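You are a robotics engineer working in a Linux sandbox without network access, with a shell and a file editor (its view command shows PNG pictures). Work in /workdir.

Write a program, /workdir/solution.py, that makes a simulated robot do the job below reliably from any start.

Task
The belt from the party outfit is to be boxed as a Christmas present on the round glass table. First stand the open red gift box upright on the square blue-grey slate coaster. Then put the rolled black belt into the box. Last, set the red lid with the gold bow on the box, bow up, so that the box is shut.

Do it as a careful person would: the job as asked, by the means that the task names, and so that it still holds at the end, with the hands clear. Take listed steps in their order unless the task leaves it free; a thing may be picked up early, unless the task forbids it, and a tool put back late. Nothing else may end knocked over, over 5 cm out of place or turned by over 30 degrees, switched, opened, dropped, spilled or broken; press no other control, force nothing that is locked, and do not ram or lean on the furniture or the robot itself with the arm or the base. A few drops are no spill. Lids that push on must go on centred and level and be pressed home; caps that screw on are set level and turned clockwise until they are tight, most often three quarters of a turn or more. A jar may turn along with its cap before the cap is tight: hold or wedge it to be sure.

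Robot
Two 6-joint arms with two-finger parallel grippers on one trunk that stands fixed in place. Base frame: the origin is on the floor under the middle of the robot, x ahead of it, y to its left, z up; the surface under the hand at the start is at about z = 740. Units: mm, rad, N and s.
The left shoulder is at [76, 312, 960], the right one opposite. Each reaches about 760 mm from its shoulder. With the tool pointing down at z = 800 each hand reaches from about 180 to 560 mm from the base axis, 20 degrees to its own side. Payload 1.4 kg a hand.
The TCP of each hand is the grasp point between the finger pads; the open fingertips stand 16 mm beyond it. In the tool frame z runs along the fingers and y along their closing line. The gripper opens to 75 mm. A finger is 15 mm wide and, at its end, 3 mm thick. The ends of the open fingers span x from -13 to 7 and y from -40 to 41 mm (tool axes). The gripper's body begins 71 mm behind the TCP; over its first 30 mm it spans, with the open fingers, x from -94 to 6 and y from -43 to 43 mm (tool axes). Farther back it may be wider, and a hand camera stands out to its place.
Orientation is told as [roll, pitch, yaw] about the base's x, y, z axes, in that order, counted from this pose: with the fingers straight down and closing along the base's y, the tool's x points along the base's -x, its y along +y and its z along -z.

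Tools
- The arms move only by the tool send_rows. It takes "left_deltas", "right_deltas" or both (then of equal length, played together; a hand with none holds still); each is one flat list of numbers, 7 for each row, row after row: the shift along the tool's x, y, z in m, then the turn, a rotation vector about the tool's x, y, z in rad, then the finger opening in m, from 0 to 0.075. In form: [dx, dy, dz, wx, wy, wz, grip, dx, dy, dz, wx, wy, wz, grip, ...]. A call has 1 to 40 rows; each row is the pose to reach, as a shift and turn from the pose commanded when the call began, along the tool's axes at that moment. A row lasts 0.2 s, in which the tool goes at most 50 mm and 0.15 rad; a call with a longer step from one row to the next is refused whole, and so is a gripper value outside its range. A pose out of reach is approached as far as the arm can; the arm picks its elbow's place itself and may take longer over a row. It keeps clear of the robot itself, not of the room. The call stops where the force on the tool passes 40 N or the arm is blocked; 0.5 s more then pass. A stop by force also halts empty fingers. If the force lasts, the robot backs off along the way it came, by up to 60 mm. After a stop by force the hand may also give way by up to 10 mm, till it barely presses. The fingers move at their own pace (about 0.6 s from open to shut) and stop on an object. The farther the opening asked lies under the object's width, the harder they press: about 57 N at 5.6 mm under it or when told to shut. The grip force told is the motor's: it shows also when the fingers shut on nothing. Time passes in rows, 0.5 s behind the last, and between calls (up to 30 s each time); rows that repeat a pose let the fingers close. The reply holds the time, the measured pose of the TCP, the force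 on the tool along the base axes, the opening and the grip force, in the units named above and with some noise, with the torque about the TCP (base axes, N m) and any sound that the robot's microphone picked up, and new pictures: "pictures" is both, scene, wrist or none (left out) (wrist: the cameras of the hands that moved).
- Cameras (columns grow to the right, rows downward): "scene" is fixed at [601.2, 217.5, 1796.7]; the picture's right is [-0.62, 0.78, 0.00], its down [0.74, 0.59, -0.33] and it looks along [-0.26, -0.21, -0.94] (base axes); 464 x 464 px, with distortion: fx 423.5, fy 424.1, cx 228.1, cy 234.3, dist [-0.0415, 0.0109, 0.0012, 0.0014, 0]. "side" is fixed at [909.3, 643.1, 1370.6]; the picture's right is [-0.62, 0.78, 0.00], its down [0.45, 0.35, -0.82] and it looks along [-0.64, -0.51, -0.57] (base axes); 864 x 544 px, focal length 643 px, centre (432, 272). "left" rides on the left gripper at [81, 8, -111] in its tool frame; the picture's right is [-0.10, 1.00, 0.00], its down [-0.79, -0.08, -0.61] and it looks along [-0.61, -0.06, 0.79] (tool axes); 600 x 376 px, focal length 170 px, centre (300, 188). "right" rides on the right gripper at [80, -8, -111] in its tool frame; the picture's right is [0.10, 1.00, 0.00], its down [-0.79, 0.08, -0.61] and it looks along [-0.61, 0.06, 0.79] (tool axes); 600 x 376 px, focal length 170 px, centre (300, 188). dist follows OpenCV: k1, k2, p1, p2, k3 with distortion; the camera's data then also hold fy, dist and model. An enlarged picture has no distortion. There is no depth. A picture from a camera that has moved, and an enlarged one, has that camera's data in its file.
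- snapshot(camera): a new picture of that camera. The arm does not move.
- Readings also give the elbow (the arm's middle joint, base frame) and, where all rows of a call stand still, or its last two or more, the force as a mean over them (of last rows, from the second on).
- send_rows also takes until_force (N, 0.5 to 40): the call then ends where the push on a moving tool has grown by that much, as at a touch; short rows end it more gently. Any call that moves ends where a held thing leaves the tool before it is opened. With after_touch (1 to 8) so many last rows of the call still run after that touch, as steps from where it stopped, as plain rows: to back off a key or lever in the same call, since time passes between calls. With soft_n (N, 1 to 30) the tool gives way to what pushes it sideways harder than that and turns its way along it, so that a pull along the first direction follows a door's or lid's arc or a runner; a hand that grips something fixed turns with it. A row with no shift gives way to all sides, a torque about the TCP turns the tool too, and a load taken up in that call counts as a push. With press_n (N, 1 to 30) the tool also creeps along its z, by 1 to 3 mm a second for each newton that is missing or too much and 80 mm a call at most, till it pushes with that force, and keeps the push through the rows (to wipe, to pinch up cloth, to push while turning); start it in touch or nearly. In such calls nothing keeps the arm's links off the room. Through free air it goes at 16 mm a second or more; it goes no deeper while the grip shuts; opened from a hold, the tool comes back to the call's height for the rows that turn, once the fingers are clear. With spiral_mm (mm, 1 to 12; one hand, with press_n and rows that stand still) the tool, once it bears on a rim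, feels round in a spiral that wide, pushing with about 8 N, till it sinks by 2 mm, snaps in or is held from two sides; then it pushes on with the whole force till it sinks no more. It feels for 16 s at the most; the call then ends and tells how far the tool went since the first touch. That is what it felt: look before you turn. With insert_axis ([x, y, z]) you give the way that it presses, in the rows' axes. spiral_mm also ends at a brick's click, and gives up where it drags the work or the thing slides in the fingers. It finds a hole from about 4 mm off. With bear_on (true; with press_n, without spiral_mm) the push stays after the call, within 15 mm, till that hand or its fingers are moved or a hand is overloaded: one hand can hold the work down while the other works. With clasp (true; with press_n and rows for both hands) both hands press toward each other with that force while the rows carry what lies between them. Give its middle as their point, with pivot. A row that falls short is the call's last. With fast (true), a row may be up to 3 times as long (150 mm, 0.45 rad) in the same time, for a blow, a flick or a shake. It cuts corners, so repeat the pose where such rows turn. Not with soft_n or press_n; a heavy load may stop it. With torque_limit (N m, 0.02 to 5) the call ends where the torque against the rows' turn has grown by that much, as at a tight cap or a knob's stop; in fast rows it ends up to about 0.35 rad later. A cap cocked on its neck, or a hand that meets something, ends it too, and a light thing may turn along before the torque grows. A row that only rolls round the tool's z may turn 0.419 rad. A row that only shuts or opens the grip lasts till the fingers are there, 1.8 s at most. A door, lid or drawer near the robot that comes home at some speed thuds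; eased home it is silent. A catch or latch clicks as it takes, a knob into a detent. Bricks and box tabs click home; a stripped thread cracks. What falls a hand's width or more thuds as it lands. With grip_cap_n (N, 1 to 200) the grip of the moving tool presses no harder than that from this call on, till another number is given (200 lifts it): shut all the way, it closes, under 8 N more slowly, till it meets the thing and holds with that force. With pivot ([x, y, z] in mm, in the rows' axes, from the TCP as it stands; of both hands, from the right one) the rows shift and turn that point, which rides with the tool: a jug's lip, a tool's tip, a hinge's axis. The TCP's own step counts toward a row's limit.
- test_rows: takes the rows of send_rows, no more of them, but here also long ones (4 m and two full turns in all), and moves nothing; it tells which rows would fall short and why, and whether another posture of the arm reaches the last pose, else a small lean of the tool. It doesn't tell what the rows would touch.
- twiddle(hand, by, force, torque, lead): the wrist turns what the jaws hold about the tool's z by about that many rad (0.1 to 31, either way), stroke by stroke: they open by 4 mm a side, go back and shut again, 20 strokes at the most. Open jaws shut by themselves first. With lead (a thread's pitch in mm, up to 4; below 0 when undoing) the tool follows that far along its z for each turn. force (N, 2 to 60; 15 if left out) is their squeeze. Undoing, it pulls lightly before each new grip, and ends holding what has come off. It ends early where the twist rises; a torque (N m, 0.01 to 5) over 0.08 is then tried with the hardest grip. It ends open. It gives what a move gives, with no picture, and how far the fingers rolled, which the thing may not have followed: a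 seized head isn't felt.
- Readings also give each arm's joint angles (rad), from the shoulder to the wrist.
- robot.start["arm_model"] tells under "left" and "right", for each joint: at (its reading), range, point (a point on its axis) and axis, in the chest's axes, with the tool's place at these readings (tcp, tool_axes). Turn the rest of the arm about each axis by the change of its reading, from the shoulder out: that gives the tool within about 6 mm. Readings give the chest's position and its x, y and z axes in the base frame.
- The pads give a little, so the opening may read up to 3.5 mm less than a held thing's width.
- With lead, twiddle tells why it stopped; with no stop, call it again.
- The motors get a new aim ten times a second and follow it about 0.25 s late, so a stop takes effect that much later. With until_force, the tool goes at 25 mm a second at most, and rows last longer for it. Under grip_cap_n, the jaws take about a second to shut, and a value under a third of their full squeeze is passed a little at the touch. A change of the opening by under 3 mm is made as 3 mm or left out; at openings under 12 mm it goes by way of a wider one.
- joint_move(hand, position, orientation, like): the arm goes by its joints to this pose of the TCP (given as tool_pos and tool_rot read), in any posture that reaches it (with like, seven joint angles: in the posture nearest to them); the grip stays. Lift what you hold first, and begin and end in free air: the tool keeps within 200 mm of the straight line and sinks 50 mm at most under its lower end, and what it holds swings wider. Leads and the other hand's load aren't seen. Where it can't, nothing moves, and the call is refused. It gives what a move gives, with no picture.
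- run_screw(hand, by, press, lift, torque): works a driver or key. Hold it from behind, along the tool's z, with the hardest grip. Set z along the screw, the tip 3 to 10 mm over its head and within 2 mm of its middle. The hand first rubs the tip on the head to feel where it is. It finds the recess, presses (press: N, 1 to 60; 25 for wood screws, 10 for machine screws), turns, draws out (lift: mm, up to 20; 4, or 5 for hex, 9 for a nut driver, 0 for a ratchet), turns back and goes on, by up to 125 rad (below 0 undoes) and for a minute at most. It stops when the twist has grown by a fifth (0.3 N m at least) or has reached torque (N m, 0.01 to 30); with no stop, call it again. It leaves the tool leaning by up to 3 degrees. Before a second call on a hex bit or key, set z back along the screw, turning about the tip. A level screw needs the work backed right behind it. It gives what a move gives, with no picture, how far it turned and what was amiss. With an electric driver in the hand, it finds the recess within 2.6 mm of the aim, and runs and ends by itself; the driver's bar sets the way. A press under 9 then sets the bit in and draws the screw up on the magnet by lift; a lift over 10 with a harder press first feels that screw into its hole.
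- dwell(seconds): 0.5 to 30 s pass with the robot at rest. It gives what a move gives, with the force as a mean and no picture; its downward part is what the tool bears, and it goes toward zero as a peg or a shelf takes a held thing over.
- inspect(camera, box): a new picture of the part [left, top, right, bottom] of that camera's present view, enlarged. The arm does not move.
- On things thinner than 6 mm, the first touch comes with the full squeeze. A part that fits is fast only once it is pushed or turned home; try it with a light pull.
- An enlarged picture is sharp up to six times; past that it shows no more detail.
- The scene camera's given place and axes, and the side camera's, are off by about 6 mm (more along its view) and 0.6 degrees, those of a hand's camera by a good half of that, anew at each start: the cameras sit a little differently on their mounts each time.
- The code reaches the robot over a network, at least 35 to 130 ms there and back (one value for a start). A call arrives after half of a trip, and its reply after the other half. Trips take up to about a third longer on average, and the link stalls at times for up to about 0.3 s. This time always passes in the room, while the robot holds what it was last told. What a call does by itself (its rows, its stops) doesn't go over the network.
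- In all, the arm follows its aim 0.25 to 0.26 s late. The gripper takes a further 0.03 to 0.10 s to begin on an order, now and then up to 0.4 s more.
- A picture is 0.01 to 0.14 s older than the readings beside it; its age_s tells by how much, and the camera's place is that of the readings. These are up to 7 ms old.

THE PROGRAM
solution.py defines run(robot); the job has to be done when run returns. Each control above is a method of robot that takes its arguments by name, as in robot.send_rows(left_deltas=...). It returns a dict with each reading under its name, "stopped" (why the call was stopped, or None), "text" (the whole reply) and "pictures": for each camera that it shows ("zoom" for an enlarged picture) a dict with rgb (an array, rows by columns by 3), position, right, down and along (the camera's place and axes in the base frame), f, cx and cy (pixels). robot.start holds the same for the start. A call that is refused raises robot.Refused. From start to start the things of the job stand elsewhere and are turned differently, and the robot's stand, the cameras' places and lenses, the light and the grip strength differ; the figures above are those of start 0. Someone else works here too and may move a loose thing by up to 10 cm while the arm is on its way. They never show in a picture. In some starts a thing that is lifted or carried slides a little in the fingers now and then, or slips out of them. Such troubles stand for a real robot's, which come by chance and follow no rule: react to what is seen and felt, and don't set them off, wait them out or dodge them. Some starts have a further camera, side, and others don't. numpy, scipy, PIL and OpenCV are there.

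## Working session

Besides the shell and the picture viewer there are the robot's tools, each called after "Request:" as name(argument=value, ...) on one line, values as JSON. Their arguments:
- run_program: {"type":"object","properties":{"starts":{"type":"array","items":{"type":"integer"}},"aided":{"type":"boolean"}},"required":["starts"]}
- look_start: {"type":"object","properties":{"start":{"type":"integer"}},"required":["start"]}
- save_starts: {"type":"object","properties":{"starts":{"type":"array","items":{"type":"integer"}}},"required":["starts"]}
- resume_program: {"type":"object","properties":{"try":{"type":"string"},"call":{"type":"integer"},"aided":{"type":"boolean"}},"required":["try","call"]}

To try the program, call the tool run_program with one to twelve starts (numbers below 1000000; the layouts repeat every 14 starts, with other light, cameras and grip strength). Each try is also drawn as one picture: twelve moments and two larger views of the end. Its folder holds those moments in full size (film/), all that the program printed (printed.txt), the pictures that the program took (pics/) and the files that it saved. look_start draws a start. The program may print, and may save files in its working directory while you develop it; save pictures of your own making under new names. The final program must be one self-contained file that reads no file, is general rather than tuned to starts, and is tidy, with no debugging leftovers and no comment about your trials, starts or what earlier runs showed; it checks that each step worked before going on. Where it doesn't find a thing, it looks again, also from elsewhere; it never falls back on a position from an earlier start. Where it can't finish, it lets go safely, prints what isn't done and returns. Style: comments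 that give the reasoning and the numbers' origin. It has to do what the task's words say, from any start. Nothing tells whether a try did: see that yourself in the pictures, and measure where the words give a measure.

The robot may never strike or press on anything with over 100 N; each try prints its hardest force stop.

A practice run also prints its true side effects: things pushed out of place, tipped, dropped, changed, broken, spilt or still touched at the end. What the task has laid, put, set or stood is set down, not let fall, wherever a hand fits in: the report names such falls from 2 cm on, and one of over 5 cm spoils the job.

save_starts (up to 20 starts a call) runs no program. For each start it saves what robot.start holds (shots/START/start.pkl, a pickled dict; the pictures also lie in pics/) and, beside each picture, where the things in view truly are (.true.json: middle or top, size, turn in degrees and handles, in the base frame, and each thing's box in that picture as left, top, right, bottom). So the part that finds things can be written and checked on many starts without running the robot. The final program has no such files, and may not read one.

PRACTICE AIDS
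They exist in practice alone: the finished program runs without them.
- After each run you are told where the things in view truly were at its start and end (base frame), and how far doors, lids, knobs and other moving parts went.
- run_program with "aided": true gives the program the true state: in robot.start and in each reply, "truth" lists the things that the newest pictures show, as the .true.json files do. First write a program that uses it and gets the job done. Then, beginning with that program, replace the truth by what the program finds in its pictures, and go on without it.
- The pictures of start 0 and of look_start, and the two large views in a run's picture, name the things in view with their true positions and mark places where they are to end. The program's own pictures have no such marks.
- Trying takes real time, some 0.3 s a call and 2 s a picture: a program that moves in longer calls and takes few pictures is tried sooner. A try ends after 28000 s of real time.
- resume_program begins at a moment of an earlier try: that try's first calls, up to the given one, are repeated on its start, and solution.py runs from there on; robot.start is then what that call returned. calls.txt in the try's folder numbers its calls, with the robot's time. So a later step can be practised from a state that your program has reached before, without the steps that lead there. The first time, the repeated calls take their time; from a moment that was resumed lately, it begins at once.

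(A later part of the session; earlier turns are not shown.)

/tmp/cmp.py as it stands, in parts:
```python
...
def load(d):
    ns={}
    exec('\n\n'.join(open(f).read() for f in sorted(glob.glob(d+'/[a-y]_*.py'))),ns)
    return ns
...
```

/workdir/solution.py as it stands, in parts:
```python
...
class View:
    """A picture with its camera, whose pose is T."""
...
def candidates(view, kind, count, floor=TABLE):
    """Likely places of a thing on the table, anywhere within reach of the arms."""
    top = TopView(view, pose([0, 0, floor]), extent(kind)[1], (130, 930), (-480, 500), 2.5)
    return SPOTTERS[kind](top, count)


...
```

View /workdir/view/z.png

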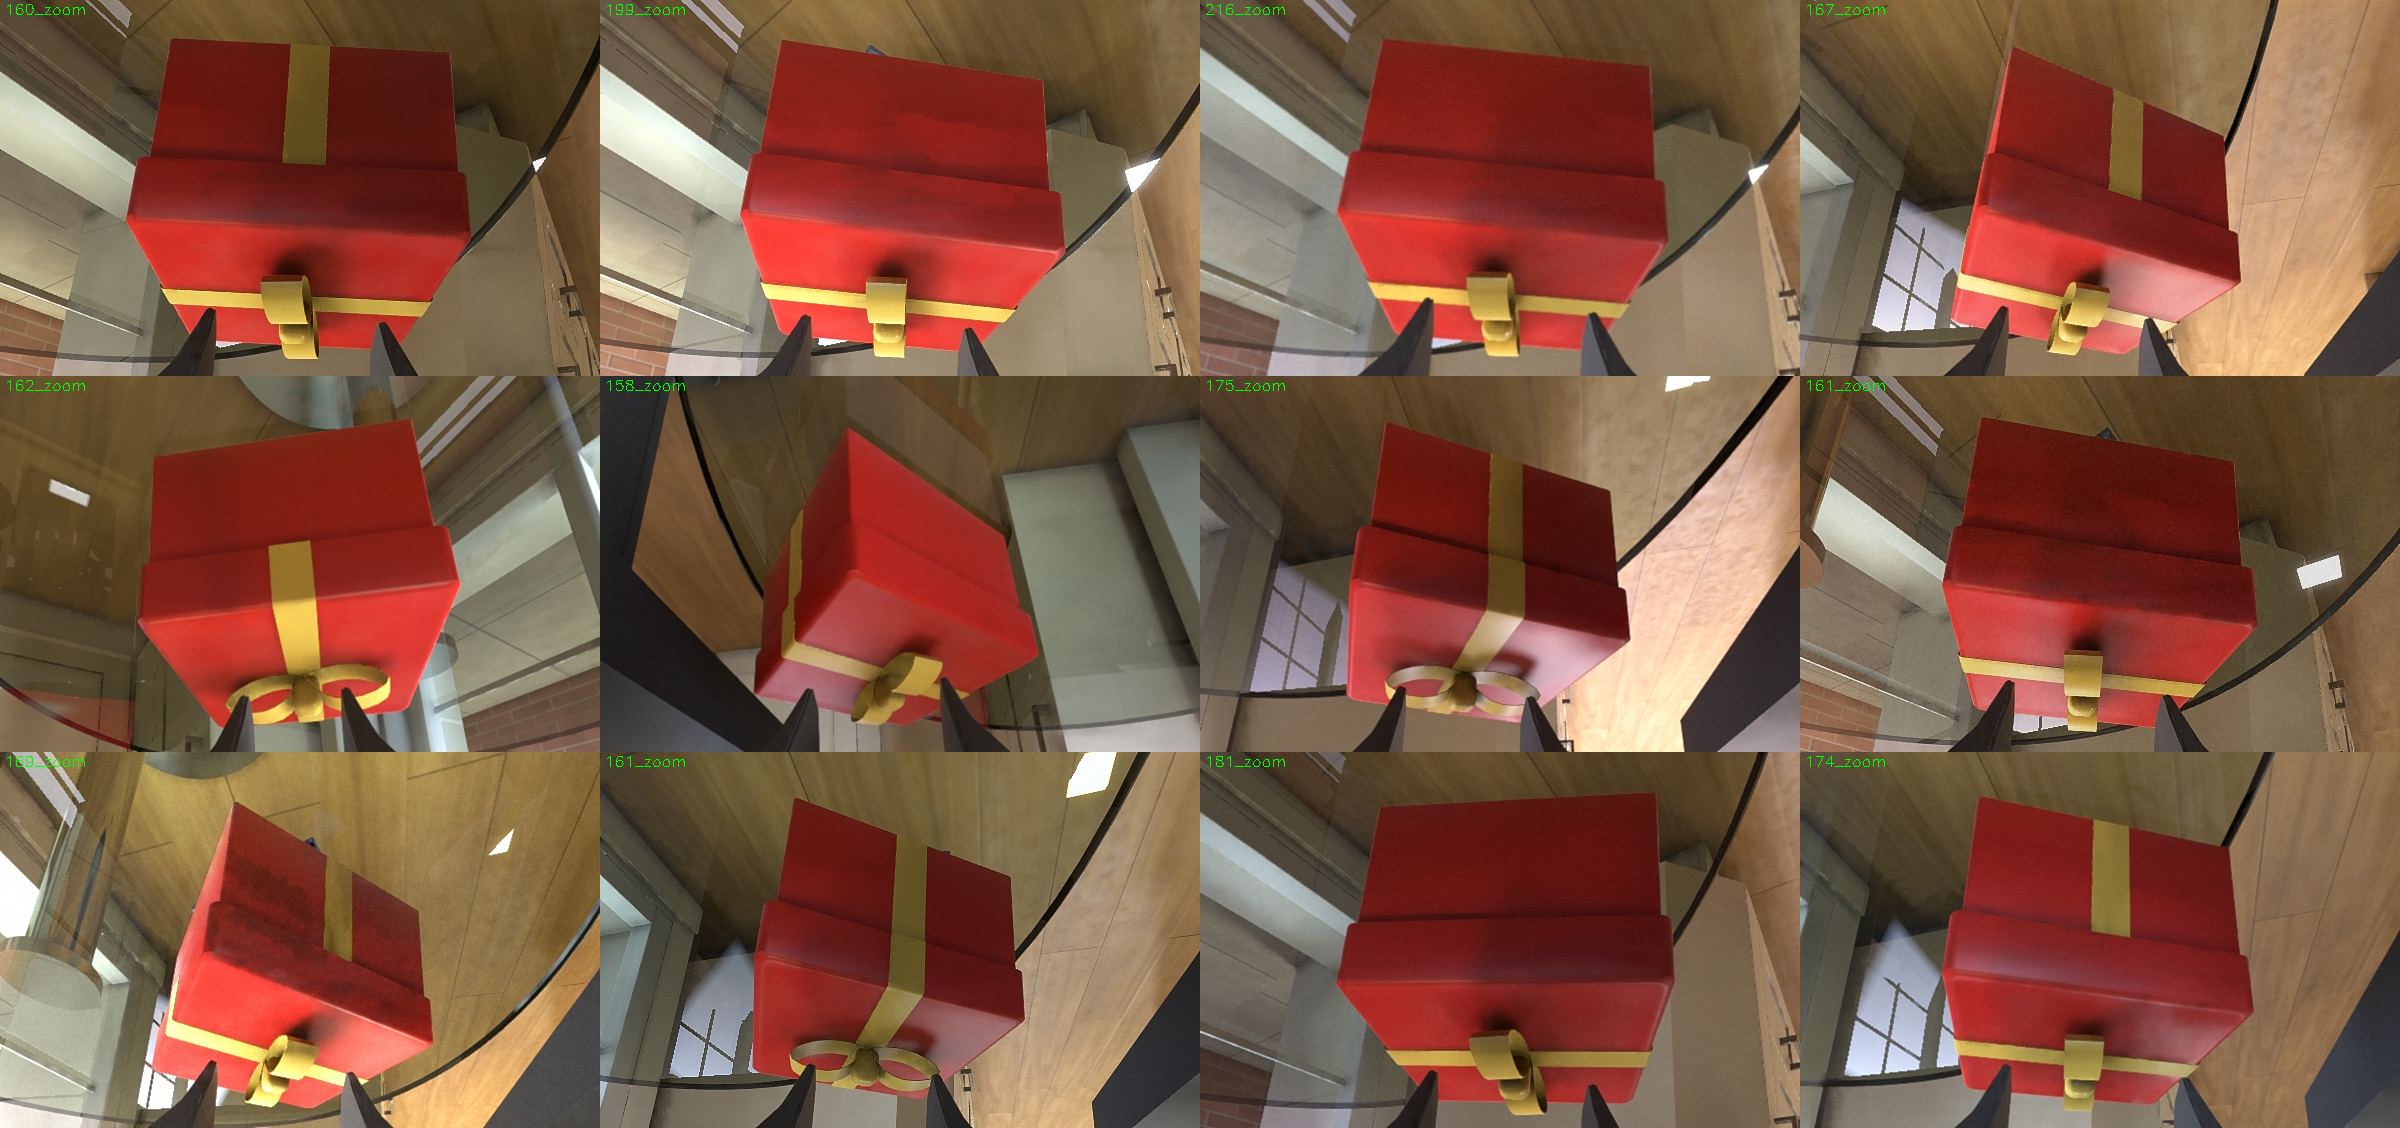

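View /workdir/runs/052_start98/film.png

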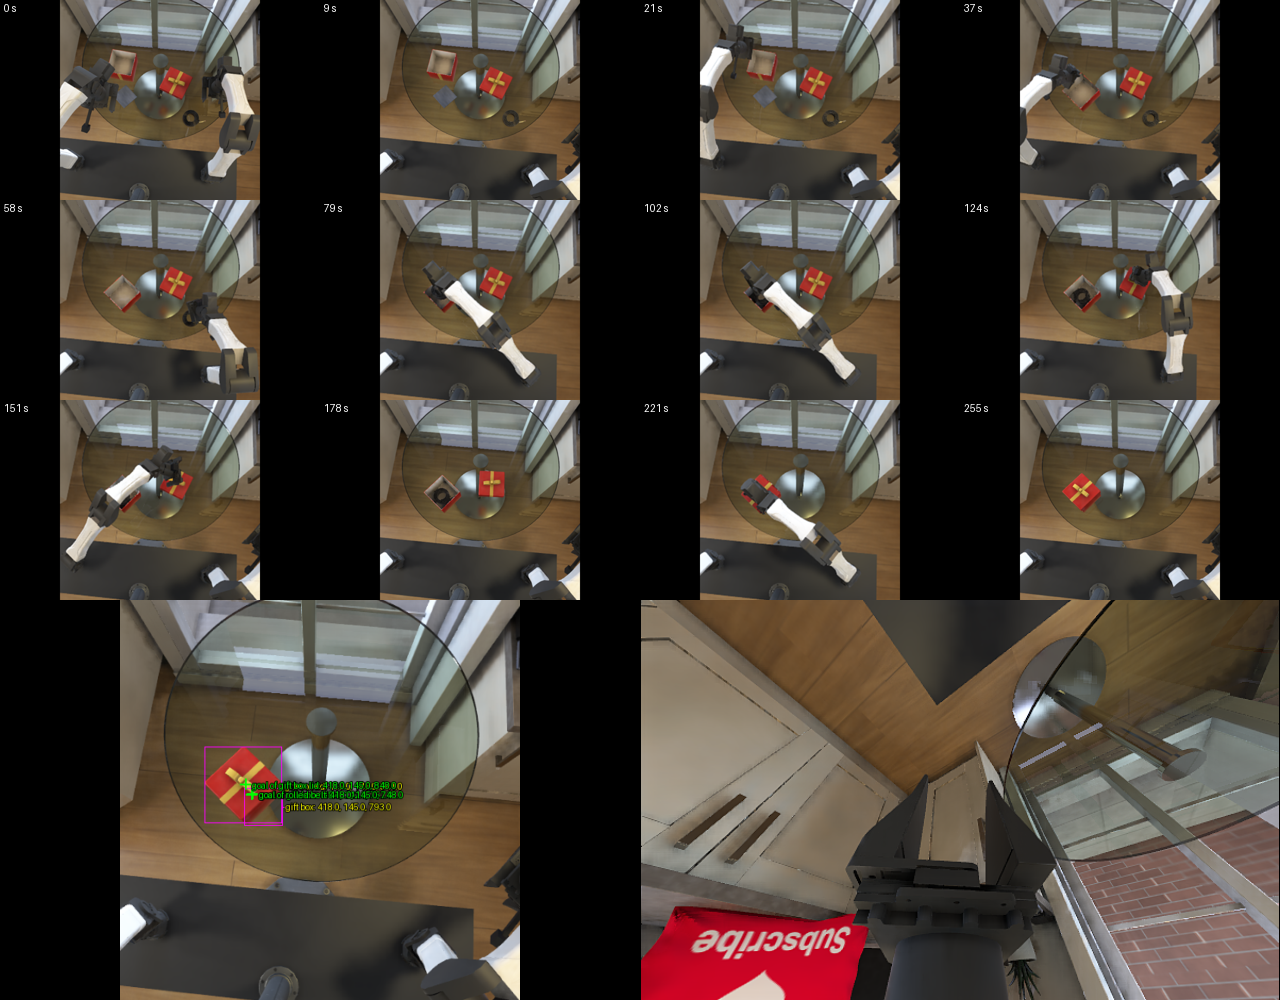

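```bash
cd /workdir && cat > /tmp/mv.py <<'E'
import json,glob
exec(open('/workdir/solution.py').read())
for s in (97,102,104,106,107):
    out=[]
    for f in sorted(glob.glob(f'/workdir/runs/052_start{s}/pics/*_scene.png'))[1:]:
        p=json.load(open(f[:-4]+'.json')); p['rgb']=cv2.imread(f)[...,::-1]
        out.append((f[-13:-10],np.round(candidates(View(p),'box',1)[0][1][:2,3]).astype(int).tolist()))
    print(s,out)
E
python3 /tmp/mv.py; md5sum solution.py
```

```text
97 [('008', [685, 185]), ('010', [685, 185]), ('012', [685, 185]), ('014', [685, 185]), ('029', [748, 165])]
102 [('008', [505, 130]), ('010', [505, 130]), ('012', [505, 130]), ('014', [505, 130]), ('030', [555, 165])]
104 [('008', [475, 198]), ('010', [475, 198]), ('012', [475, 198]), ('014', [475, 198]), ('029', [535, 180])]
106 [('008', [682, 202]), ('010', [682, 202]), ('012', [682, 202]), ('015', [682, 202]), ('031', [618, 238])]
107 [('008', [530, 195]), ('010', [530, 195]), ('012', [530, 195]), ('014', [530, 195]), ('030', [600, 178])]
63e130eb29247194c8d1c12694eaefe9  solution.py
```

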